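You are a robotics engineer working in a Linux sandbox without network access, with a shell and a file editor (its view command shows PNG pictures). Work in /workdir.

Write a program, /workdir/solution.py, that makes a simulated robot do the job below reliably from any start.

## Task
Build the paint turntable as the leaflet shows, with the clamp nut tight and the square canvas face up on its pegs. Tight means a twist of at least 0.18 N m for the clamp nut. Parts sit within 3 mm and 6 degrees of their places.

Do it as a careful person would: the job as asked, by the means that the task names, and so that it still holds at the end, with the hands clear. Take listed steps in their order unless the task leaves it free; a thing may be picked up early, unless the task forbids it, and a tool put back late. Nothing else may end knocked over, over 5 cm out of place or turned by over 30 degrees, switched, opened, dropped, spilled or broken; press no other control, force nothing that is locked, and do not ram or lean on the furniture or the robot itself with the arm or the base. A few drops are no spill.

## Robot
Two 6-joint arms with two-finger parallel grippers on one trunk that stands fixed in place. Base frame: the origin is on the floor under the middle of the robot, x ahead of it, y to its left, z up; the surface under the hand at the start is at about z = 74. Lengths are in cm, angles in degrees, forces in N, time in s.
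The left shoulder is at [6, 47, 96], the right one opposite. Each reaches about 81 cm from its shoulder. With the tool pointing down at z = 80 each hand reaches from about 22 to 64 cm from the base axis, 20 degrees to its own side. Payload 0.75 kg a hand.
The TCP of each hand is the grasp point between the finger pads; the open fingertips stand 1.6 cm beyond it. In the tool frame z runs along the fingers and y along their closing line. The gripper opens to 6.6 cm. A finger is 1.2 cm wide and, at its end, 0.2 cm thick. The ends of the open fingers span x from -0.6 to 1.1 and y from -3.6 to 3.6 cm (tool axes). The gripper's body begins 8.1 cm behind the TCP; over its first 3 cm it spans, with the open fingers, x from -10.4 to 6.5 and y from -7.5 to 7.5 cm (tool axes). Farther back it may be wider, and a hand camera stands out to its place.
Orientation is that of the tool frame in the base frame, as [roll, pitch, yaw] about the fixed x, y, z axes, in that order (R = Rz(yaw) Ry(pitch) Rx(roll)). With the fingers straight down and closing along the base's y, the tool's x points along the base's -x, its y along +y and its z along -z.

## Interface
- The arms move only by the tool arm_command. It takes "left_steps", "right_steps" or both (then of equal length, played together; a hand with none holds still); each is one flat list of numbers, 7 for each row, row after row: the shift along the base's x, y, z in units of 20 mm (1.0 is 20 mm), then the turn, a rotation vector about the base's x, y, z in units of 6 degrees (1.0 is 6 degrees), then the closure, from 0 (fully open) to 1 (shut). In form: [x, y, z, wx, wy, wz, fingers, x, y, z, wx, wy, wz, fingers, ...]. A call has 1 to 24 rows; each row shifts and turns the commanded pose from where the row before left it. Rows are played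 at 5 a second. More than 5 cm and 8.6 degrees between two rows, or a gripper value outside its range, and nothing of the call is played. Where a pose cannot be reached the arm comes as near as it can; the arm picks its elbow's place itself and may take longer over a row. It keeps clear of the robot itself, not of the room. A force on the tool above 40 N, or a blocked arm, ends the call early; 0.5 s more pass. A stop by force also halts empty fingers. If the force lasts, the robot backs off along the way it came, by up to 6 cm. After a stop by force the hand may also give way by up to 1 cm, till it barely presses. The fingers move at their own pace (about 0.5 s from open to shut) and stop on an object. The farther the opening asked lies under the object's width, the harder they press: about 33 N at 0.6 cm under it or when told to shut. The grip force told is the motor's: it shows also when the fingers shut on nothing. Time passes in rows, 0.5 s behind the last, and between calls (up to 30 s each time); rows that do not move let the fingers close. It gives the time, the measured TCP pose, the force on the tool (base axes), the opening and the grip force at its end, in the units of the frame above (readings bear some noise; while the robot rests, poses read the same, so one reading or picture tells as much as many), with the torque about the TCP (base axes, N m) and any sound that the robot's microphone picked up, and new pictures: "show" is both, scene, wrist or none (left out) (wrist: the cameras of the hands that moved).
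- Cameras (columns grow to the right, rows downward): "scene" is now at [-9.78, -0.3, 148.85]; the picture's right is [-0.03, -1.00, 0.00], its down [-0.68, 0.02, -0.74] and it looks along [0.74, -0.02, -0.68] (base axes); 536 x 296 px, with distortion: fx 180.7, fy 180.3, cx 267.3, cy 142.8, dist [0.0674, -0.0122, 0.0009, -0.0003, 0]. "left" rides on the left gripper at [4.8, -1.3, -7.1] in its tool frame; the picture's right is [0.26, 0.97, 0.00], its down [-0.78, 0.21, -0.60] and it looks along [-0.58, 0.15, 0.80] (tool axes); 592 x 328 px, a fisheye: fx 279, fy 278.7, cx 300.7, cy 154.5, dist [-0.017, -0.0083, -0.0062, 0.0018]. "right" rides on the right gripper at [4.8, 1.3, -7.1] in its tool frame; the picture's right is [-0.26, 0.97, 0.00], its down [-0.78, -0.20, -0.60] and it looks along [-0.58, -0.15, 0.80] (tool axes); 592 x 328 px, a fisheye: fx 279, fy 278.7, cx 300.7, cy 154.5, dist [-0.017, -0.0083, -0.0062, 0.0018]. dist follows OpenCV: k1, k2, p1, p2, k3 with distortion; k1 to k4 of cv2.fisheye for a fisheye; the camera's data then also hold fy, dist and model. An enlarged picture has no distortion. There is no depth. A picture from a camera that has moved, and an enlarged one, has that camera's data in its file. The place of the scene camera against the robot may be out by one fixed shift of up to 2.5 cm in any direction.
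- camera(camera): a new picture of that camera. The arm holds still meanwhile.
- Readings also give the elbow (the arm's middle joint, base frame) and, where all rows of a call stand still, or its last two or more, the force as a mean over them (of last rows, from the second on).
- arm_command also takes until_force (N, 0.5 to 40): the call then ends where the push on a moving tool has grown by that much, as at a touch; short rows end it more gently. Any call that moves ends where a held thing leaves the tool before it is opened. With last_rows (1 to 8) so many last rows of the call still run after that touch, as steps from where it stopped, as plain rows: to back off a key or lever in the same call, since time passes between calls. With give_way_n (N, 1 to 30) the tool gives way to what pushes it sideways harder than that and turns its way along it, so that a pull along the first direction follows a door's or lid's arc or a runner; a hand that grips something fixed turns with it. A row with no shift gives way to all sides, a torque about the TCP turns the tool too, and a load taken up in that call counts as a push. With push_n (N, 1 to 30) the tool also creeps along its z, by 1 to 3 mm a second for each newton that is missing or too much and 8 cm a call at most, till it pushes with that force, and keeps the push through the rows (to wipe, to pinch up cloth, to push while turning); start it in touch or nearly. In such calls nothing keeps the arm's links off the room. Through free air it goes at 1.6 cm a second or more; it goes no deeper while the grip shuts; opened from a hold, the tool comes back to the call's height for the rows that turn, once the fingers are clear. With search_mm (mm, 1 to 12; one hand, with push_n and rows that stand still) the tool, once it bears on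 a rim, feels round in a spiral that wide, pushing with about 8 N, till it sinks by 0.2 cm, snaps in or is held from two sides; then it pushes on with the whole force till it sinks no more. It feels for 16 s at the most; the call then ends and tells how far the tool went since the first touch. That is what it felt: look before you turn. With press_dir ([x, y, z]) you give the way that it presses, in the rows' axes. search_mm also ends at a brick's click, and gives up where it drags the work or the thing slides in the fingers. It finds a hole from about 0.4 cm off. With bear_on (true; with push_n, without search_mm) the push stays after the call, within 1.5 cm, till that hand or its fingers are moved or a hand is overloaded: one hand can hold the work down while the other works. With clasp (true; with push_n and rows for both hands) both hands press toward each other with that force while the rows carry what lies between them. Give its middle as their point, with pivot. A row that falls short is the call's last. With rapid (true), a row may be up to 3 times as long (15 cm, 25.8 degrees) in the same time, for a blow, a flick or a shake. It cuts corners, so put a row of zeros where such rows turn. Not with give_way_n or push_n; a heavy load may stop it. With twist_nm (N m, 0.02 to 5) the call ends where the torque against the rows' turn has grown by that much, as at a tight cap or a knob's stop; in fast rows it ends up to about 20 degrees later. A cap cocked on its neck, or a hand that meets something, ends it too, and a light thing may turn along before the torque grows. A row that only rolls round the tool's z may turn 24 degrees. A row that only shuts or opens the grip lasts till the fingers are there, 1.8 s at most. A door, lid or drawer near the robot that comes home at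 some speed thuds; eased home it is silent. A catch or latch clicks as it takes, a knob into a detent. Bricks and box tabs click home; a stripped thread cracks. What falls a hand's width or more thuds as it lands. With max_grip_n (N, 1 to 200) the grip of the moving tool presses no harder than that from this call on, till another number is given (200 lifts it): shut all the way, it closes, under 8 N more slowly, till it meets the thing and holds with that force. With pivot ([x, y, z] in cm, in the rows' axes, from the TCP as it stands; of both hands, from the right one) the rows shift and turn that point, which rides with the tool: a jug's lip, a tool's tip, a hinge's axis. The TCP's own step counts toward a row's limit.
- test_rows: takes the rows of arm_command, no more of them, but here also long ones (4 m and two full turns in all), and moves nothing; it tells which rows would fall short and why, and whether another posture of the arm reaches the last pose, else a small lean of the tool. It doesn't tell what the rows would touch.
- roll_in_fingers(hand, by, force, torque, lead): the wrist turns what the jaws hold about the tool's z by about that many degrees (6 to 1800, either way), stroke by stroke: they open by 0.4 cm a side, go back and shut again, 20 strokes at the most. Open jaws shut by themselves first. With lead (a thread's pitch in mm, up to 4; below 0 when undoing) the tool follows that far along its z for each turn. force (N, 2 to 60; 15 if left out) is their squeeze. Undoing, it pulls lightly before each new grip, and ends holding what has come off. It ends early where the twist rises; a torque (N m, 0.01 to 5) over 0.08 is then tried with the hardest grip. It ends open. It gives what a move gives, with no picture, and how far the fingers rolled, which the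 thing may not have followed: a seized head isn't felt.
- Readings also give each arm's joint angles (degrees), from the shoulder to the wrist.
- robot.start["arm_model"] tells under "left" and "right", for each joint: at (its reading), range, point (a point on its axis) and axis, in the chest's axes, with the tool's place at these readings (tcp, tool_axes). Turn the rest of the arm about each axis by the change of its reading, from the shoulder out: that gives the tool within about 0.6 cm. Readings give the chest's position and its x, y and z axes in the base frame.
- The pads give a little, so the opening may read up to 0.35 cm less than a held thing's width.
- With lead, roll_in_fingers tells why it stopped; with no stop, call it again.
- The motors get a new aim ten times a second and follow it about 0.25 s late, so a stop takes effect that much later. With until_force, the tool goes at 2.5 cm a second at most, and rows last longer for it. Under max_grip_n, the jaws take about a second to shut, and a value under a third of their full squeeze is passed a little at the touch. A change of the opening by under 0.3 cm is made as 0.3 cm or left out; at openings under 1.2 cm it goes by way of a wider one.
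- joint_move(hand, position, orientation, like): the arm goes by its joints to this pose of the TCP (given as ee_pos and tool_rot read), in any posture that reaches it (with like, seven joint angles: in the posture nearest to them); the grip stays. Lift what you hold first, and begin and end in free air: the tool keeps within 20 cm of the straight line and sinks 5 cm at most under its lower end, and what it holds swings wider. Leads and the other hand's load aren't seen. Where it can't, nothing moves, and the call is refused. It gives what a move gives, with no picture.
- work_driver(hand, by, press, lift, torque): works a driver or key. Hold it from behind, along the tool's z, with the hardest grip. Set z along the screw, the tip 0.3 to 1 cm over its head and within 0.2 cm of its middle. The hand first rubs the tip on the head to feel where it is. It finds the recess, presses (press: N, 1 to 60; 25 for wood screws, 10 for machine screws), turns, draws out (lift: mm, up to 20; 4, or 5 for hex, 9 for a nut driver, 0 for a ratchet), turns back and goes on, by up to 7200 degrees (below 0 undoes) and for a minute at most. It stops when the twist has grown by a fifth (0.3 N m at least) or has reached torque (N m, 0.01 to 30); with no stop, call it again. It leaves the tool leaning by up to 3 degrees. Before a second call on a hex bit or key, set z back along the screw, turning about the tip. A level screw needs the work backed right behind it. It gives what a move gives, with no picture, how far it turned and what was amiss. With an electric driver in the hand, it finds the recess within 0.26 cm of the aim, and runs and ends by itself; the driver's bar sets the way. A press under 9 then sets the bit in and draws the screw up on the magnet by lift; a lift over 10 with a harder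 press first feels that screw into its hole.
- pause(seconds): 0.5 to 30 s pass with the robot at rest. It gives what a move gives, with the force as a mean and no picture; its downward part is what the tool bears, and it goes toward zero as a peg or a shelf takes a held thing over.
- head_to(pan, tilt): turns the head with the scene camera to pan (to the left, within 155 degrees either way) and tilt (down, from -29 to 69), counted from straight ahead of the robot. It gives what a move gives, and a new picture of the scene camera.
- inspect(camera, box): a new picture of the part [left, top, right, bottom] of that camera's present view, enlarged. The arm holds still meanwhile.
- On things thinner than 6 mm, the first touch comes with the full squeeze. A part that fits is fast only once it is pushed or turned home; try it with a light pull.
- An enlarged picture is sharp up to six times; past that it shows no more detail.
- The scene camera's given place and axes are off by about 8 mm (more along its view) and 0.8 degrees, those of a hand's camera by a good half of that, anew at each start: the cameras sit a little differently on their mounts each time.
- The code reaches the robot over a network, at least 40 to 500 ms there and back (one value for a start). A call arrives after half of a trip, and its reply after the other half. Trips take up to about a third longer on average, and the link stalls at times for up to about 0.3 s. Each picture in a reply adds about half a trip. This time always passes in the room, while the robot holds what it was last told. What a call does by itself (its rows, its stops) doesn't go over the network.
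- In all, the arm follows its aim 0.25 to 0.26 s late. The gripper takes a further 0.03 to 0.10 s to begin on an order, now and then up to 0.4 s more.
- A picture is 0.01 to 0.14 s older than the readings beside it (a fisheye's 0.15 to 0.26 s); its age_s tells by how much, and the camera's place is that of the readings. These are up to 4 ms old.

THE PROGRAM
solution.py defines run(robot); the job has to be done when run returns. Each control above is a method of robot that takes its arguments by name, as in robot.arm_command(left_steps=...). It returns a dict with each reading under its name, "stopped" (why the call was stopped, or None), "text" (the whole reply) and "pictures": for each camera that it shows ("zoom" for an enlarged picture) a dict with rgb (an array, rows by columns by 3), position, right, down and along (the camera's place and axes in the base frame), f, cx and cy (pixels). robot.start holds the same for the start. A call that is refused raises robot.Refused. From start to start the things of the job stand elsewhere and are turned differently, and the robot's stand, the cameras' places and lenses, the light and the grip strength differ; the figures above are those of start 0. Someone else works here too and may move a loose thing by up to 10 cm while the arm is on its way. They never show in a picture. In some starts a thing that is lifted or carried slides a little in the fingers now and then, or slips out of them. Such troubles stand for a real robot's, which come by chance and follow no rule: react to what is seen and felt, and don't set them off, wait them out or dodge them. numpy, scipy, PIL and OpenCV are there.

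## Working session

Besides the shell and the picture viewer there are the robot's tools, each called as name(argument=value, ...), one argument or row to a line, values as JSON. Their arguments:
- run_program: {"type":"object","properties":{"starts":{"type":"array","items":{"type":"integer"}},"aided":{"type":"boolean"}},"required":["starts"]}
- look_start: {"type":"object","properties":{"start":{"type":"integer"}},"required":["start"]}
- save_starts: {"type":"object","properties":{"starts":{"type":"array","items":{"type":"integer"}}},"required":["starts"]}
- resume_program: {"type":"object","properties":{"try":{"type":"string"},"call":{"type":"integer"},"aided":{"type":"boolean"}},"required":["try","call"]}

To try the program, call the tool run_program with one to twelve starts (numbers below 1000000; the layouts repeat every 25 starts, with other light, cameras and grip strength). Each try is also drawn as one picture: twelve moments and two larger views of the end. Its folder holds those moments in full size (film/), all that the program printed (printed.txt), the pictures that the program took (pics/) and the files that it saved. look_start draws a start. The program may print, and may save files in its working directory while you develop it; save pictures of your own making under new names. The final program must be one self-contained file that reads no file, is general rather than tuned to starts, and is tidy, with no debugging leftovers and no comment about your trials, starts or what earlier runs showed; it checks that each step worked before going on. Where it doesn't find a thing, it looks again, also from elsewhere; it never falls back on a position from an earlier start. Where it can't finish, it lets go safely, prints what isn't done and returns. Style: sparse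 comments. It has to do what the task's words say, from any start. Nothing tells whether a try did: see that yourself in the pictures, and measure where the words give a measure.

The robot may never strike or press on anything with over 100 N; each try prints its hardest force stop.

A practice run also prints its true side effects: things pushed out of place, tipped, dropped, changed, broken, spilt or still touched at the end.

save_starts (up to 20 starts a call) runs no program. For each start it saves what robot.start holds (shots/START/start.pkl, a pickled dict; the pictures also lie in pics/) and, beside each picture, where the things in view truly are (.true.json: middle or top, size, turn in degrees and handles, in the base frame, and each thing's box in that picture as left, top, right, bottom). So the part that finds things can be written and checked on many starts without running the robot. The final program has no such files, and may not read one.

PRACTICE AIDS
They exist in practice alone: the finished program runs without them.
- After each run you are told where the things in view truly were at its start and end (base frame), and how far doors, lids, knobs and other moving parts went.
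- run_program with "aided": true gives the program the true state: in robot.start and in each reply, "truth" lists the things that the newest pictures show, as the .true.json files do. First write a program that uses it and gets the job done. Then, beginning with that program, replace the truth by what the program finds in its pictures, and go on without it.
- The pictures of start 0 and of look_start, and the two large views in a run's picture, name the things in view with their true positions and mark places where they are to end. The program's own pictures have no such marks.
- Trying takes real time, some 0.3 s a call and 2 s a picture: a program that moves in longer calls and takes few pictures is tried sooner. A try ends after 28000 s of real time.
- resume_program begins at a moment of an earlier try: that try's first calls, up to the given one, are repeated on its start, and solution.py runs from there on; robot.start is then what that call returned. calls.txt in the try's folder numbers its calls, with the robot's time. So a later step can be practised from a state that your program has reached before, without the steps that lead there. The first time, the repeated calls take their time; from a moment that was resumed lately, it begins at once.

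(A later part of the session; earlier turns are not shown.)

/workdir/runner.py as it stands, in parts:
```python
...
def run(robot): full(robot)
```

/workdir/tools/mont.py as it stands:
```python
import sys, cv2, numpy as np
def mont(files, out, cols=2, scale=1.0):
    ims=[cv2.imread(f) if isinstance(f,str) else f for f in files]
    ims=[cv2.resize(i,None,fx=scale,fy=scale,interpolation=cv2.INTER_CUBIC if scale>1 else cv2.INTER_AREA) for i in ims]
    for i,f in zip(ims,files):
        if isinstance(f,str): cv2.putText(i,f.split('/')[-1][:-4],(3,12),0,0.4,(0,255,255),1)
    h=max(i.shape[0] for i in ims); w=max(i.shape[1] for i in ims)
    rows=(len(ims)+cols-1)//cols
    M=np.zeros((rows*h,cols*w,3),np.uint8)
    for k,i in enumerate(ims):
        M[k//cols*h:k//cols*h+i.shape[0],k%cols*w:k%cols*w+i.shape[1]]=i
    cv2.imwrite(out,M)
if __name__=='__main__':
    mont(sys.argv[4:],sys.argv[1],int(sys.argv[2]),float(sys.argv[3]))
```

```bash
cd /workdir && cat src/j_nut.py src/f_hand.py; cat tmp/brief.py; cat dev.py
```

```text
# ---------------------------------------------------------------- the clamp nut

QUARTER = np.pi / 2
PITCH, TIGHT = 0.125, 0.29
PUSHER, CRANK_LEVEL, CRANK_RADIUS, CRANK_RISE = np.array([0.2, 0, 0.3]), 5.9, 7.2, 3.3
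SWEPT_MODEL = Solid([Round(HUB_SEAT + FLANGE, HUB_SEAT + FLANGE + ARM_HEIGHT, ARM_HALF + 0.2)])
Push = collections.namedtuple("Push", "home lean swivel roll end")


class Fitter(Builder):

    def sight_part(self, hand, seat, highest):
        """A part as it hangs at its seat, and how high."""
        kind, place = seat.kind, self.place_of(seat)
        part = lattice(2.5, 2.5, 2.5, 0) + kind.middle if kind.long else kind.solid.bounds.corners * 1.2
        wide, near = hand.look(), hand.look(np.vstack([apply(shifted(place, EZ * z), part) for z in (-0.5, highest)]))
        self.check_base(hand, [wide])
        if self.on_rotor:
            self.check_rotor(hand, [wide, near], 20 * DEG)
        place, views = self.place_of(seat), [wide, near] if kind.long else [near]
        screen = Group(self.rotor_bodies() + [(HAND_MODEL, self.other(hand).T)])
        shifts = np.array([EZ * z for z in np.arange(-0.1, highest, 0.05)])
        starts = [place] + search(near, kind.solid, [place], shifts, int(near.f[0] / 150) + 1, 3, screen)
        sigma = play(place, place, [0.03, 0.03, 1.0, 0.05, 0.05, 0.03])
        fit = max((Fit(views, kind.solid, T, sigma, (int(near.f[0] / 100) + 4, 4), place, screen) for T in starts), key=lambda f: f.score)
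        self.last_view = near  #dev
        return Thing(kind, fit.T, fit.score, True), fit.T[2, 3] - place[2, 3]

    def crank_pose(self, push, angle, rise=0.0, out=0.0):
        """The pusher at an angle round the spindle; it leans the more the farther that is from its shoulder."""
        lean = push.lean + 0.6 * push.lean * (1 - np.cos(angle - push.home))
        R = tool_axes(push.home + np.pi + push.swivel, lean) @ about_z(push.roll)
        return pose(apply(self.anchor, (CRANK_LEVEL + rise) * EZ) + (CRANK_RADIUS + out) * flat(angle) - R @ PUSHER, R)

    def crankings(self, holder, hand, nut):
        """Ways for one hand to hold the nut while the other pushes the arms round: cost, grip and push."""
        still, grips, pushes = self.standing() + self.lying(), [], []
        for G, S in itertools.product(NUT.grasps[-4:], NUT.turns):
            joints = [holder.joints(shifted(nut @ S @ G, way)) for way in (0 * EZ, 4 * EZ)]
            strain = max(holder.strain(q) for q in joints)
            if strain < 1 and self.room(holder, joints, holder.shape(4.4), still + [(SWEPT_MODEL, self.base)])[0].min() > 0.05:
                grips.append((2 * strain, nut @ S @ G))
        home, shape = heading(hand.shoulder - self.base[:3, 3]), hand.shape(0.0)
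        for lean, swivel, roll, end in itertools.product(range(20, 51, 5), (-25, -10, 0, 10, 25), (0, -90, 90, -130, 130), (25, 45, 60, 75)):
            push = Push(home, lean * DEG, swivel * DEG, roll * DEG, home + end * DEG)
            joints = [hand.joints(self.crank_pose(push, push.end - a * DEG, rise)) for a in range(0, 121, 30) for rise in (0, CRANK_RISE)]
            strain = max(hand.strain(q) for q in joints)
            if strain < 1:
                pushes.append((2 * strain + max(70 + swivel - end, 0) / 50, push, joints))
        for cost, push, joints in sorted(pushes, key=first)[:150]:
            points = hand.sweep(joints, shape)
            if clearance(points, still).min() > 0.5:
                for more, grip in sorted(grips, key=first)[:24]:
                    spare = clearance(points, holder.bodies(grip, 4.4)).min()
                    if spare > 0.5:
                        yield cost + more + 3 * ramp(spare, 3.5, 0.5), grip, push

    def start_stroke(self, hand, push):
        """The way down behind the next arm, the angle at which it ends, and by how much the stroke turns that arm."""
        bare, arm = hand.shape(0.0) * [1, 1, 1, 0], heading((self.base @ self.rotor)[:3, 0])
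        q = hand.joints(self.crank_pose(push, push.end))
        lag = next((a for a in np.arange(40, 4, -2) * DEG if self.room(hand, [q], bare, self.rotor_bodies(push.end + a - arm))[0][0] < 0), 0.2)
        by = (push.end + lag - arm - 20 * DEG) % QUARTER + 20 * DEG
        angle = push.end + lag - by - 38 * DEG
        way = [self.crank_pose(push, angle, rise) for rise in (CRANK_RISE, CRANK_RISE, 0)]
        if np.linalg.norm(apply(hand.T, PUSHER) - self.base[:3, 3]) > 18:
            self.travel(hand, way[0])
        return way, angle, by

    def way_back(self, push, angle):
        return [self.crank_pose(push, angle - a * DEG, rise) for a, rise in ((0, 0), (8, 0), (12, CRANK_RISE), (50, CRANK_RISE))]

    def quick_stroke(self, hand, push):
        way, angle, by = self.start_stroke(hand, push)
        arc = [self.crank_pose(push, a) for a in np.linspace(angle, push.end, int((push.end - angle) / (16 * DEG)) + 2)[1:]]
        hand.go(*way, *arc, *self.way_back(push, push.end), step=2.6)
        self.rotor = self.rotor @ spin(by)

    def gentle_stroke(self, hand, push):
        """A stroke that ends when the nut is tight. Returns the greatest twist that the holding hand felt."""
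        holder, (way, angle, by) = self.other(hand), self.start_stroke(hand, push)
        trim, twist, most = np.zeros(2), 0.0, 0.0
        while angle < push.end and most < TIGHT:
            angle = min(angle + (9 if twist > 0.1 else 22) * DEG, push.end)
            hand.go(*way, self.crank_pose(push, angle, *trim), step=2.0, free=False)
            way, at = [], apply(hand.T, PUSHER) - self.anchor[:3, 3]
            trim = np.clip(trim + 0.7 * np.array([CRANK_LEVEL - at[2], CRANK_RADIUS - np.hypot(*at[:2])]), -0.8, 0.8)
            twist = hand.reply[holder.name + "_wrist_torque"][2]
            if twist > 0.2:
                twist = np.mean([self.robot.pause(seconds=0.5)[holder.name + "_wrist_torque"][2] for _ in range(3)])
            most = max(most, twist)
            print('   push %.0f lag %.0f z %.2f r %.2f twist %.2f' % ((push.end - angle) / DEG, wrap(angle - heading(at)) / DEG, at[2], np.hypot(*at[:2]), twist))  #dev
        short = wrap(push.end - heading(at))
        hand.go(*self.way_back(push, push.end - short - 6 * DEG), step=2.6)
        self.rotor = self.rotor @ spin(by - short)
        self.check_rotor(holder, [holder.look()], 45 * DEG)
        return most

    def tighten(self):
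        """Holds the nut still and cranks the arms round under it."""
        for holder in self.right, self.left:
            hand = self.other(holder)
            options = list(self.crankings(holder, hand, self.place_of(NUT_SEAT)))
            if options:
                break
        else:
            raise Trouble("the hands cannot share the room at the nut")
        _, grip, push = min(options, key=first)
        print(holder.name, np.degrees(push) - [0, 0, 0, 0, push.home / DEG])  #dev
        reach = pose(grip[:3, 3] - self.place_of(NUT_SEAT)[:3, 3], grip[:3, :3])
        self.park(hand)
        holder.closure, hand.closure = 1 - 4.5 / OPENING, 1.0
        self.travel(holder, shifted(grip, EZ + 5 * retreat(grip)))
        self.sight_rotor(holder, QUARTER)
        heights, twist = [], 0.0
        while twist < TIGHT:
            nut, height = self.sight_part(holder, NUT_SEAT, 1.2)
            heights.append(height)
            if nut.score < 0.2 or len(heights) > 4 and heights[-5] - height < 0.1:
                break
            grip = shifted(reach, self.place_of(NUT_SEAT)[:3, 3] + EZ * (height - 0.08))
            holder.settle(grip, 0.1, free=False)
            holder.fingers(0)
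            quick = int(np.clip((height - 0.14) / (PITCH / 4), 0, 7))
            for _ in range(quick):
                self.quick_stroke(hand, push)
            for _ in range(3 * (not quick)):
                if twist < TIGHT:
                    twist = max(twist, self.gentle_stroke(hand, push))
            print('crank', heights[-1], quick, twist, self.robot.n)  #dev
            holder.fingers(4.5)
        holder.go(shifted(holder.T, 4.5 * retreat(grip)), step=1.5)
        self.park(hand)
        self.sight_rotor(holder, QUARTER)
        if twist < TIGHT - 0.04 or self.sight_part(holder, NUT_SEAT, 1.2)[1] > 0.2:
            raise Trouble("the clamp nut does not get tight")


def filled(a, b, step):
    """Points all over the faces of a box."""
    axes = [np.linspace(lo, hi, int(np.ceil((hi - lo) / step)) + 1) for lo, hi in zip(a, b)]
    points = np.array(list(itertools.product(*axes)))
    return points[(np.isclose(points, a) | np.isclose(points, b)).any(1)]


HAND_BOXES = [((-3.2, -7.5, -11.1), (2.4, 7.5, -8.1)), ((-10.5, -2.3, -13.5), (-6, 2.3, -8.1)),
              ((3.2, -2.8, -9.5), (6.5, 2.8, -6.3)), ((-6, -2.5, -16), (3, 2.5, -11.1))]
HAND_POINTS = np.vstack([filled(a, b, 1.9) for a, b in HAND_BOXES])
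PALM_MODEL = Solid([Block(a, b) for a, b in HAND_BOXES] + [Round(-24, -16, 4)])
FOREARM_MODEL = Solid([Round(0, FOREARM, 3.5)])
HAND_MODEL = Solid(PALM_MODEL.pieces + [Block((-3, -6, -8), (2.2, 6, -1))])


class Hand(Arm):
    """An arm with its camera and its load."""

    def __init__(self, robot, name):
        super().__init__(robot, name)
        self.mount, self.held = np.eye(4), None
        self.lens = View(robot.start["pictures"][name])
        self.lens.T = inv(self.told) @ self.lens.T

    def snap(self, box=None):
        """A picture with the camera's pose in the tool's frame."""
        if box is None:
            view = View(self.robot.camera(camera=self.name)["pictures"][self.name])
        else:
            view = View(self.robot.inspect(camera=self.name, box=[int(v) for v in box])["pictures"]["zoom"])
        view.T = self.mount @ inv(self.told) @ view.T
        return view

    def look(self, around=None):
        """A picture, enlarged round given points if any. The fingers are blanked out, except in its copy `whole`."""
        box = None
        if around is not None:
            uv = self.lens.pixels(apply(inv(self.T @ self.mount), around))
            half = np.clip(np.ptp(uv, axis=0).max() / 2 + 15, 60, self.lens.height / 2)
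            middle = np.clip((uv.min(0) + uv.max(0)) / 2, half, np.array([self.lens.width, self.lens.height]) - half)
            box = np.r_[middle - half, middle + half]
        view = self.snap(box)
        mask = np.zeros_like(view.blind)
        for corners in finger_corners(self.gap, -1) + finger_corners(self.gap, 1):
            points = apply(inv(view.T), np.vstack([np.linspace(a, b, 12) for a, b in itertools.combinations(corners, 2)]))
            uv = view.project(points[points[:, 2] > 0.3]).clip(-4000, 4000)
            cv2.fillConvexPoly(mask, cv2.convexHull(np.rint(uv).astype(np.int32)), 1)
        view.T = self.T @ view.T
        view.whole = copy.copy(view)
        view.maps, view.blind = {}, view.blind | cv2.dilate(mask, np.ones((int(view.f[0] / 130) * 2 + 1,) * 2, np.uint8))
        return view

    def find_mount(self):
        """Finds where the camera truly sits by the fingers in its pictures."""
        views, left = [], (self.lens.width - self.lens.height) // 2
        for gap in (2.6, 4.6, OPENING):
            self.fingers(gap)
            self.rest()
            views.append(self.snap([left, 0, left + self.lens.height, self.lens.height]))
            views[-1].body = Fingers(self.gap)
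        starts = search(views[1], views[1].body, [np.eye(4)], lattice(0.12, 1, 0.8, 1), 3, 6)
        fit = max((Fit(views, None, T, [0.4] * 3 + [0.008] * 3, (8, 4), prior=np.eye(4)) for T in starts), key=lambda f: f.score)
        self.mount = inv(fit.T) @ self.mount
        return fit.score

    def shape(self, gap, tips=0.0):
        """Points on the gripper, each with the room it needs."""
        parts = [(HAND_POINTS, 0.6), (np.outer([-17, -20, -22], EZ), 4.0)]
        for blade, root in (finger_corners(gap, -1), finger_corners(gap, 1)):
            points = np.vstack([np.linspace(blade[a], blade[b], 12) for a, b in ((0, 4), (1, 5), (2, 7), (3, 6))])
            parts += [(points, tips + 0.08 * (1.7 - points[:, 2])), (root, 0.4)]
        return np.vstack([np.c_[points, np.broadcast_to(room, len(points))] for points, room in parts])

    def sweep(self, joints, shape):
        """The points of a shape and of the arm's links in each posture."""
        sets = []
        for q in joints:
            T = forward(self.shoulder, q + self.zero)
            knuckle = self.shoulder + about_z(q[0]) @ about_y(q[1]) @ (UPPER * EZ)
            links = np.vstack([np.linspace(apply(T, -HAND * EZ), elbow(self.shoulder, q + self.zero), 8), knuckle])
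            sets.append(np.vstack([np.c_[apply(T, shape[:, :3]), shape[:, 3]], np.c_[links, np.full(9, 4.0)]]))
        return np.array(sets)

    def load(self):
        """The held part, or nothing, as bodies in the room."""
        return [(self.held.kind.solid, self.T @ self.held.T)] if self.held else []

    def bodies(self, T, gap):
        return [(Solid([Hull(corners) for side in (-1, 1) for corners in finger_corners(gap, side)]), T), (PALM_MODEL, T)]

    def forearm(self):
        wrist = apply(self.T, -HAND * EZ)
        return FOREARM_MODEL, pose(wrist, swing(EZ, unit(elbow(self.shoulder, self.read + self.zero) - wrist)))

    def finger_bodies(self):
        return self.bodies(self.T, self.gap)[:1]

    def crooked(self):
        """Whether the fingers hold a loose part by its edges instead of its sides."""
        kind, closing = self.held.kind, self.held.T[1, :3]
        return kind in LOOSE and (self.gap > kind.width + 0.02 or np.hypot(closing[0] * kind.long, closing[2]) > 0.12)

    def gripping(self, width):
        return max(width - 0.5, 0.08) < self.gap < width + 0.9


import sys,re
for f in sys.argv[1:]:
    print('==',f); out=[]; last=0
    for l in open(f+'/log.txt'):
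        l=l.rstrip()
        m=re.match(r' \* (\d+)\s+(.*?) \[(.*?)\]',l)
        if m:
            v=[float(x) for x in m.group(3).split()]
            out.append('(%.2f %.1f %.0f)'%((v[0]**2+v[1]**2)**.5,v[2],(v[3]**2+v[4]**2)**.5)); continue
        if l.startswith('leg'): out.append('\n'+re.sub(r'\[.*?\]','',l)[4:].replace('  ',' '))
        elif l.startswith('Setback'): out.append('\n!! '+l[9:75])
        elif l.startswith('## '): out.append('\n'+' '.join(l.split()[2:5:2]))
        elif l.startswith('shove'): out.append('\nshove %.0f %s'%(float(l.split()[1]),l.split()[2]))
        elif l.startswith('rake'): out.append('\nrake')
        elif 'sight_part' in l: out.append('h'+l.split(' h ')[1][:5])
        elif l.startswith('Traceback'): out.append('\nTRACEBACK')
    print(' '.join(out))
import glob, pickle, sys, json, os
_ns=globals()
for _f in sorted(glob.glob('/workdir/src/*.py')): exec(compile(open(_f).read(),_f,'exec'),_ns)
from tools.mont import mont
np.set_printoptions(precision=2,suppress=True,linewidth=200)
def draw(view,body,T,scale=1,screen=None,im=None,col=(0,255,0),gamma=0.7):
    if im is None:
        im=(255*(view.rgb[...,::-1]/255.)**gamma).astype(np.uint8); im=cv2.resize(np.ascontiguousarray(im),None,fx=scale,fy=scale,interpolation=cv2.INTER_CUBIC)
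    if body is None: return im
    t=Trace(view,body,T,3,screen)
    if len(t.uv):
        m=t.misses(T,1.0)[1]
        for u,k in zip(t.uv,m):
            cv2.circle(im,tuple(int(v) for v in ((u+0.5)*scale-0.5)*16),12,col if k>0.3 else (0,0,255),-1,cv2.LINE_AA,4)
    return im
def loadpic(path):
    p=json.load(open(path[:-4]+'.json')); p['rgb']=np.ascontiguousarray(cv2.imread(path)[...,::-1]); return p
def readpose(r,h): return pose(r[h+'_ee_pos'],Rotation.from_euler('xyz',r[h+'_tool_rot'],degrees=True).as_matrix())
from scipy.spatial import cKDTree
def tune(make,x0,obs,sig,rounds=4,reaches=(6,3),sx=0.3,prior=None):
    """joint fit of model parameters x and the poses; obs=[[views],T,*extra]; make(x,*extra)->body"""
    x=np.array(x0,float); x0=x.copy(); sig=np.asarray(sig,float)
    for it in range(rounds):
        A=np.diag(np.ones(len(x))/np.asarray(sx)**2); g=-A@(x-x0); sc=[]; memo={}
        def mk(k,ex):
            if (k,tuple(ex)) not in memo:
                xx=x.copy()
                if k>=0: xx[k]+=1e-4
                memo[k,tuple(ex)]=make(xx,*ex)
            return memo[k,tuple(ex)]
        def raw(b,eye): return np.vstack([p.edges(eye,b.step) for p in b.pieces]+b.marks)
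        for o in obs:
            ex=o[2:] 
            for v in o[0]:
                if hasattr(v,'ex'): v.body=mk(-1,v.ex)
            F=Fit(o[0],mk(-1,getattr(o[0][0],'ex',ex)),o[1],sig,reaches[-1:] if it else reaches,prior=prior); o[1]=F.T; sc.append(F.score)
            Js=[];Ms=[];Ws=[]
            for v in o[0]:
                ex=getattr(v,'ex',ex)
                t=Trace(v,mk(-1,ex),F.T,reaches[0])
                if not len(t.uv): continue
                miss,match=t.misses(F.T,max(0.9,reaches[0]*0.5*0.6**it)); J=t.slopes(F.T); eye=apply(inv(F.T),v.T[:3,3])
                e0=raw(mk(-1,ex),eye); K=[]; i0=cKDTree(e0[:,:3]).query(t.local)[1]
                for k in range(len(x)):
                    e1=raw(mk(k,ex),eye)
                    dd,i1=cKDTree(e1*[1,1,1,.01,.01,.01]).query(e0[i0]*[1,1,1,.01,.01,.01])
                    d=((v.pixels(apply(F.T,e1[i1,:3]))-t.uv)*t.normal).sum(1)*1e4
                    K.append(np.where(dd<2e-3,d,0))
                Js.append(np.c_[J,np.array(K).T]); Ms.append(miss); Ws.append(match)
            if not Js: continue
            J=np.vstack(Js); m=np.hstack(Ms); w=np.hstack(Ws)
            H=J.T@(J*w[:,None]); b=J.T@(w*m); H[:6,:6]+=np.diag(1/sig**2); b[:6]-=0 if prior is None else offset(F.T,prior)/sig**2
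            S=H[6:,:6]@np.linalg.inv(H[:6,:6]); A+=H[6:,6:]-S@H[:6,6:]; g+=b[6:]-S@b[:6]
        x=x+np.linalg.solve(A,g)
    print('x',np.round(x,3).tolist(),'\nsd',np.round(np.sqrt(np.diag(np.linalg.inv(A))),3).tolist(),'\nscore',np.mean(sc))
    return x

import time
class Spy:
    """counts calls; keeps the latest truth"""
    def __init__(self,robot,n=0): self._r=robot; self.n=n; self.start=robot.start; self.Refused=robot.Refused; self.clock=robot.start.get('clock',0); self.truth=robot.start.get('truth',[]); self.log=[]
    def __getattr__(self,k):
        f=getattr(self._r,k)
        def g(**kw):
            r=f(**kw); self.n+=1; self.clock=r.get('clock',self.clock); self.truth=r.get('truth',self.truth)
            if 'left_ee_pos' in r or 'right_ee_pos' in r: self.log.append((k,kw,{a:b for a,b in r.items() if a not in('pictures','truth')}))
            if r.get('stopped'): print('   STOP',self.n,r['stopped'])
            if 'sound' in r and r['sound']: print('   SOUND',self.n,r['sound'])
            return r
        return g
def _named(): return {k:v for k,v in _ns.items() if k.isupper() and isinstance(v,(Kind,Solid,Group,Seat))}
class _P(pickle.Pickler):
    def persistent_id(s,o):
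        if isinstance(o,Spy): return 'ROBOT'
        if isinstance(o,(Kind,Solid,Group,Seat)): return next((k for k,v in _named().items() if v is o),None)
class _U(pickle.Unpickler):
    def persistent_load(s,k): return s.spy if k=='ROBOT' else _ns[k]
def save(b,tag):
    b.last_view=b.last_wide=None
    _P(open(f'state_{tag}.pkl','wb')).dump((b.robot.n,b))
    print('## checkpoint',tag,'call',b.robot.n,'clock',b.robot.clock)
def restore(robot,path,cls=None):
    u=_U(open(path,'rb')); u.spy=Spy(robot); u.spy.n,b=u.load()
    if b.robot is None:
        b.robot=u.spy
        for h in b.hands: h.robot=u.spy
        b.things=[Thing(WALL, b.base @ T) for T in RACKED_WALLS] + [Thing(CANVAS, b.base @ RACKED_CANVAS)]
    if not hasattr(b,'anchor'): b.anchor=b.ground.board
    for v in [b.wide]+[h.lens for h in b.hands]: v.screen=None
    if cls:
        fresh=cls(u.spy) if 'left' in robot.start.get('pictures',{}) and 0 else None
        b.__class__=cls
    return b
def show(x): return np.round(np.asarray(x)*[1,1,1,57.3,57.3,57.3],2)
def watch(cls,name,fmt):
    f=getattr(cls,name)
    def g(self,*a,**k):
        t=time.time(); r=f(self,*a,**k); print('  ',name,fmt(self,a,r),'%.1fs'%(time.time()-t)); return r
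    setattr(cls,name,g)

def truth_of(b,name):
    return [(t['centre'],t['yaw'],t['tilt']) for t in b.robot.truth if name in t['name']]
def keep(view,tag,*bodies,scale=1):
    im=draw(view,None,None,scale)
    for s,T in bodies: draw(getattr(view,'whole',view),s,T,scale,im=im)
    cv2.imwrite(f'dbg_{tag}.jpg',im)
def keep(view,tag,*bodies,scale=1):
    w=copy.copy(getattr(view,'whole',view)); w.maps={}; w.whole=None; w.screen=getattr(w,'screen',None)
    im=draw(view,None,None,scale)
    for s,T in bodies: draw(w,s,T,scale,im=im)
    cv2.imwrite(f'dbg_{tag}.jpg',im); w.tone=None; w.body=None; w.screen=None
    pickle.dump((w.__dict__,[T for s,T in bodies]),open(f'view_{tag}.pkl','wb'))
def loadview(path):
    d,Ts=pickle.load(open(path,'rb')); v=View.__new__(View); v.__dict__.update(d)
    v.tone=cv2.GaussianBlur(np.float32(255)*(v.rgb.astype(np.float32)/255)**np.float32(0.7),(0,0),0.8); v.whole=v; v.screen=None
    return v,Ts
class _Fake:
    start={}; Refused=Exception
def offline(path,cls=None):
    b=restore(_Fake(),path,cls); b.most_strain=1.0; return b
```

```bash
cd /workdir && ls runs | tail -8; grep -n "yellow arm" runs/076_start43/log.txt | cut -c1-130 | head -60
```

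```text
075_start57
075_start61
076_start30
076_start37
076_start43
076_start53
076_start60
076_start86
42:leg yellow arm left [-4.84  0.    2.02] lean 26 True 0.0 [45.06 -4.41 80.51]
43:   spot 177 yellow arm True 0.92[50.97 30.82 75.42] tilt 0[([51.8, 31.3, 75.5], -86.0, 0)] 0.5s
47:   spot 179 yellow arm True 0.90[51.   30.77 75.47] tilt 2[([51.8, 31.3, 75.5], -86.0, 0)] 0.4s
51: * 189  yellow arm [-0.68  0.09  4.94  1.33  0.3   0.25] 0.71 gap 2.29 [44.69 -4.24 86.15] [([45.2, -4.0, 85.7], -17.0, 2)]
54: * 199  yellow arm [ 0.    0.05  1.52  0.01 -0.07 -6.34] 0.71 gap 2.29 [45.36 -4.26 82.67] [([46.0, -4.0, 82.2], -17.0, 3)]
57: * 209  yellow arm [ 0.19 -0.04  1.2   0.92 -0.03 -0.4 ] 0.69 gap 2.29 [45.47 -4.32 82.41] [([46.0, -4.0, 82.0], -10.0, 2)]
60: * 213  yellow arm [-0.44  0.03  1.66  0.87 -0.13  0.06] 0.70 gap 2.29 [45.3  -4.22 82.95] [([45.8, -3.9, 82.5], -10.0, 2)]
63: * 226  yellow arm [ 0.02  0.01  1.33  0.06  0.07 -2.64] 0.71 gap 2.29 [45.61 -4.32 82.43] [([46.1, -4.0, 82.0], -10.0, 2)]
66: * 229  yellow arm [ 0.26  0.05  1.41 -0.5  -0.81  0.75] 0.72 gap 2.29 [45.61 -4.22 82.59] [([46.1, -3.9, 82.1], -7.0, 3)]
69: * 237  yellow arm [ 0.09 -0.02  1.25 -2.41  0.38 -3.3 ] 0.80 gap 2.29 [45.37 -4.33 82.46] [([45.8, -4.0, 82.1], -8.0, 2)]
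72: * 242  yellow arm [ 0.02 -0.13  1.6  -0.08  0.15 -0.36] 0.79 gap 2.29 [45.25 -4.24 82.72] [([45.6, -3.9, 82.3], -5.0, 0)]
75: * 251  yellow arm [-0.21  0.12  1.28  0.08  0.6   1.22] 0.77 gap 2.29 [45.16 -4.15 82.44] [([45.6, -3.9, 82.0], -4.0, 1)]
78: * 258  yellow arm [ 0.02 -0.05  1.58 -0.21  0.25 -1.75] 0.78 gap 2.29 [45.34 -4.36 82.77] [([45.7, -4.1, 82.4], -5.0, 1)]
81: * 271  yellow arm [-0.11 -0.02  1.22 -0.39  0.8   0.47] 0.78 gap 2.29 [45.25 -4.32 82.4 ] [([45.6, -4.0, 82.0], -3.0, 1)]
84: * 275  yellow arm [-0.02  0.05  1.49 -0.21  0.44  0.13] 0.78 gap 2.29 [45.31 -4.25 82.69] [([45.7, -4.0, 82.3], -3.0, 1)]
87: * 288  yellow arm [-0.12 -0.08  1.24  1.43  0.53  0.25] 0.78 gap 2.29 [45.33 -4.44 82.39] [([45.7, -4.1, 82.0], -3.0, 1)]
90: * 295  yellow arm [ 0.13 -0.02  1.72  0.81 -0.54 -0.86] 0.79 gap 2.29 [45.48 -4.39 82.91] [([45.8, -4.1, 82.5], -3.0, 1)]
93: * 306  yellow arm [-0.09 -0.19  1.17  1.29  0.26  2.07] 0.78 gap 2.29 [45.33 -4.49 82.33] [([45.7, -4.2, 81.9], -2.0, 2)]
96: * 310  yellow arm [ 0.09 -0.04  1.64  0.46 -1.64  0.45] 0.80 gap 2.29 [45.46 -4.35 82.86] [([45.8, -4.1, 82.4], -3.0, 2)]
99: * 325  yellow arm [-0.15 -0.02  1.48  1.16 -4.92  0.58] 0.82 gap 2.29 [45.26 -4.36 82.64] [([45.7, -4.1, 82.2], -3.0, 5)]
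102: * 328  yellow arm [ 0.29 -0.18  1.64 -0.59  0.13 -0.11] 0.82 gap 2.29 [45.4  -4.37 82.75] [([45.8, -4.1, 82.4], -4.0, 1)]
105: * 338  yellow arm [0.14 0.08 1.22 0.18 0.53 2.3 ] 0.80 gap 2.29 [45.17 -4.26 82.34] [([45.6, -4.0, 82.0], -4.0, 1)]
108: * 347  yellow arm [-0.23 -0.06  1.8  -0.12  0.81  3.92] 0.79 gap 2.29 [45.   -4.27 82.97] [([45.4, -4.0, 82.6], -6.0, 1)]
111: * 356  yellow arm [ 0.03 -0.01  1.17 -0.2  -2.43 -0.04] 0.81 gap 2.29 [45.13 -4.3  82.29] [([45.6, -4.0, 81.9], -10.0, 3)]
114: * 361  yellow arm [-0.06  0.05  1.58 -0.17  0.27 -0.02] 0.80 gap 2.29 [45.11 -4.27 82.69] [([45.5, -4.0, 82.3], -10.0, 0)]
117: * 371  yellow arm [ 0.04 -0.11  1.27  0.67 -0.23  0.07] 0.79 gap 2.29 [45.16 -4.41 82.37] [([45.6, -4.1, 82.0], -10.0, 1)]
120: * 378  yellow arm [ 0.01 -0.03  1.65 -0.25 -0.01  0.73] 0.78 gap 2.29 [45.12 -4.28 82.82] [([45.5, -4.0, 82.5], -10.0, 0)]
123: * 388  yellow arm [ 0.06  0.11  1.17  0.34 -0.81  0.22] 0.81 gap 2.29 [45.15 -4.22 82.33] [([45.6, -3.9, 82.0], -10.0, 1)]
126: * 392  yellow arm [-0.04  0.03  1.57  0.31 -0.55 -0.67] 0.80 gap 2.29 [45.09 -4.28 82.67] [([45.5, -4.0, 82.3], -11.0, 1)]
129: * 408  yellow arm [-0.25 -0.12  1.27  1.23 -4.3   1.83] 0.80 gap 2.29 [45.14 -4.45 82.37] [([45.6, -4.2, 82.0], -10.0, 4)]
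132: * 414  yellow arm [-0.01  0.04  1.65 -0.93 -0.22  5.35] 0.82 gap 2.29 [45.4  -4.26 82.72] [([45.9, -4.0, 82.4], -12.0, 2)]
135: * 420  yellow arm [ 0.01 -0.04  0.04 -0.13 -0.1  -0.14] 0.82 gap 2.29 [45.37 -4.4  81.19] [([45.9, -4.1, 80.9], -17.0, 1)]
138:   sight_part 424 yellow arm h -0.01 score 0.71[([45.9, -4.1, 80.8], -17.0, 0)] 1.9s
```

```bash
cd /workdir && sed -n 36,138p runs/076_start43/log.txt | grep -E "check_rotor|\* " | cut -c1-100 | sed 's/yellow arm//; s/check_rotor/   R/' | head -70; python - <<'E'
import subprocess
subprocess.run("cd /workdir/runs/076_start43 && python /workdir/tools/mont.py /workdir/tmp/m.png 3 0.8 dbg_189_.jpg dbg_199_.jpg dbg_209_.jpg dbg_242_.jpg dbg_275_.jpg dbg_414_.jpg",shell=True)
E
```

```text
 * 165  hub [-0.03  0.1   0.66  2.02  0.69  0.  ] 0.71 gap 4.62 [45.06 -4.51 81.22] [([45.8, -4.1, 8
      R 0.64[  0.13   0.12   2.85  -0.17   0.17 -17.26] 0.3s
      R 0.86[ -0.03   0.03   2.78   0.04  -0.14 -17.3 ] 0.2s
 * 189   [-0.68  0.09  4.94  1.33  0.3   0.25] 0.71 gap 2.29 [44.69 -4.24 86.15] [([45.2, 
      R 0.41[  0.02  -0.1    2.83   0.35   0.29 -10.64] 0.2s
 * 199   [ 0.    0.05  1.52  0.01 -0.07 -6.34] 0.71 gap 2.29 [45.36 -4.26 82.67] [([46.0, 
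      R 0.43[ 0.04 -0.06  2.86  0.18  0.17 -9.67] 0.2s
 * 209   [ 0.19 -0.04  1.2   0.92 -0.03 -0.4 ] 0.69 gap 2.29 [45.47 -4.32 82.41] [([46.0, 
      R 0.27[ 0.04 -0.06  2.86  0.18  0.17 -9.67] 0.2s
 * 213   [-0.44  0.03  1.66  0.87 -0.13  0.06] 0.70 gap 2.29 [45.3  -4.22 82.95] [([45.8, 
      R 0.34[-0.05 -0.1   2.76  0.76 -0.22 -6.94] 0.2s
 * 226   [ 0.02  0.01  1.33  0.06  0.07 -2.64] 0.71 gap 2.29 [45.61 -4.32 82.43] [([46.1, 
      R 0.39[ 0.01 -0.07  2.82  0.47  0.02 -8.01] 0.1s
 * 229   [ 0.26  0.05  1.41 -0.5  -0.81  0.75] 0.72 gap 2.29 [45.61 -4.22 82.59] [([46.1, 
      R 0.42[ 0.05 -0.09  2.86  0.19  0.26 -4.54] 0.2s
 * 237   [ 0.09 -0.02  1.25 -2.41  0.38 -3.3 ] 0.80 gap 2.29 [45.37 -4.33 82.46] [([45.8, 
      R 0.30[-0.01  0.    2.8   0.03 -0.04 -4.84] 0.2s
 * 242   [ 0.02 -0.13  1.6  -0.08  0.15 -0.36] 0.79 gap 2.29 [45.25 -4.24 82.72] [([45.6, 
      R 0.42[ 0.03 -0.02  2.84  0.07  0.1  -5.07] 0.3s
 * 251   [-0.21  0.12  1.28  0.08  0.6   1.22] 0.77 gap 2.29 [45.16 -4.15 82.44] [([45.6, 
      R 0.38[ 0.05 -0.08  2.84  0.38  0.31 -2.8 ] 0.2s
 * 258   [ 0.02 -0.05  1.58 -0.21  0.25 -1.75] 0.78 gap 2.29 [45.34 -4.36 82.77] [([45.7, 
      R 0.43[ 0.03 -0.05  2.83  0.17  0.04 -3.43] 0.2s
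 * 271   [-0.11 -0.02  1.22 -0.39  0.8   0.47] 0.78 gap 2.29 [45.25 -4.32 82.4 ] [([45.6, 
      R 0.40[ 0.05 -0.06  2.84  0.37  0.22 -3.41] 0.1s
 * 275   [-0.02  0.05  1.49 -0.21  0.44  0.13] 0.78 gap 2.29 [45.31 -4.25 82.69] [([45.7, 
      R 0.39[ 0.01  0.03  2.82 -0.09 -0.   -3.67] 0.2s
 * 288   [-0.12 -0.08  1.24  1.43  0.53  0.25] 0.78 gap 2.29 [45.33 -4.44 82.39] [([45.7, 
      R 0.38[ 0.06 -0.02  2.86 -0.08  0.31 -2.11] 0.2s
 * 295   [ 0.13 -0.02  1.72  0.81 -0.54 -0.86] 0.79 gap 2.29 [45.48 -4.39 82.91] [([45.8, 
      R 0.47[ 0.01 -0.02  2.82  0.1  -0.25 -4.07] 0.2s
 * 306   [-0.09 -0.19  1.17  1.29  0.26  2.07] 0.78 gap 2.29 [45.33 -4.49 82.33] [([45.7, 
      R 0.39[ 0.04 -0.05  2.84  0.3   0.2  -3.8 ] 0.2s
 * 310   [ 0.09 -0.04  1.64  0.46 -1.64  0.45] 0.80 gap 2.29 [45.46 -4.35 82.86] [([45.8, 
      R 0.40[ 0.02 -0.05  2.81 -0.1  -0.   -3.58] 0.2s
 * 325   [-0.15 -0.02  1.48  1.16 -4.92  0.58] 0.82 gap 2.29 [45.26 -4.36 82.64] [([45.7, 
      R 0.35[-0.02  0.03  2.79 -0.18 -0.06 -3.87] 0.1s
 * 328   [ 0.29 -0.18  1.64 -0.59  0.13 -0.11] 0.82 gap 2.29 [45.4  -4.37 82.75] [([45.8, 
      R 0.46[-0.05 -0.08  2.79  0.33 -0.17 -5.82] 0.2s
 * 338   [0.14 0.08 1.22 0.18 0.53 2.3 ] 0.80 gap 2.29 [45.17 -4.26 82.34] [([45.6, -4.0, 
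      R 0.38[ 0.07  0.04  2.86  0.19  0.32 -9.62] 0.1s
 * 347   [-0.23 -0.06  1.8  -0.12  0.81  3.92] 0.79 gap 2.29 [45.   -4.27 82.97] [([45.4, 
      R 0.39[ 0.01 -0.    2.81 -0.08 -0.01 -9.63] 0.2s
 * 356   [ 0.03 -0.01  1.17 -0.2  -2.43 -0.04] 0.81 gap 2.29 [45.13 -4.3  82.29] [([45.6, 
      R 0.40[-0.   -0.04  2.8  -0.03  0.14 -9.45] 0.2s
 * 361   [-0.06  0.05  1.58 -0.17  0.27 -0.02] 0.80 gap 2.29 [45.11 -4.27 82.69] [([45.5, 
      R 0.29[-0.   -0.04  2.8  -0.03  0.14 -9.45] 0.1s
 * 371   [ 0.04 -0.11  1.27  0.67 -0.23  0.07] 0.79 gap 2.29 [45.16 -4.41 82.37] [([45.6, 
      R 0.41[  0.01  -0.04   2.81   0.21  -0.05 -10.53] 0.1s
 * 378   [ 0.01 -0.03  1.65 -0.25 -0.01  0.73] 0.78 gap 2.29 [45.12 -4.28 82.82] [([45.5, 
      R 0.36[ -0.    -0.04   2.84   0.01   0.1  -10.27] 0.1s
 * 388   [ 0.06  0.11  1.17  0.34 -0.81  0.22] 0.81 gap 2.29 [45.15 -4.22 82.33] [([45.6, 
      R 0.38[ -0.    -0.03   2.81  -0.05   0.1  -10.13] 0.2s
 * 392   [-0.04  0.03  1.57  0.31 -0.55 -0.67] 0.80 gap 2.29 [45.09 -4.28 82.67] [([45.5, 
      R 0.53[  0.01   0.01   2.8    0.21  -0.19 -11.49] 0.2s
 * 408   [-0.25 -0.12  1.27  1.23 -4.3   1.83] 0.80 gap 2.29 [45.14 -4.45 82.37] [([45.6, 
      R 0.51[  0.02  -0.04   2.8    0.06  -0.26 -16.9 ] 0.2s
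 * 414   [-0.01  0.04  1.65 -0.93 -0.22  5.35] 0.82 gap 2.29 [45.4  -4.26 82.72] [([45.9, 
      R 0.52[  0.07  -0.11   2.9   -0.11   0.27 -16.88] 0.2s
 * 420   [ 0.01 -0.04  0.04 -0.13 -0.1  -0.14] 0.82 gap 2.29 [45.37 -4.4  81.19] [([45.9, 
      R 0.42[  0.11  -0.03   2.85   0.05   0.19 -16.71] 0.2s
```

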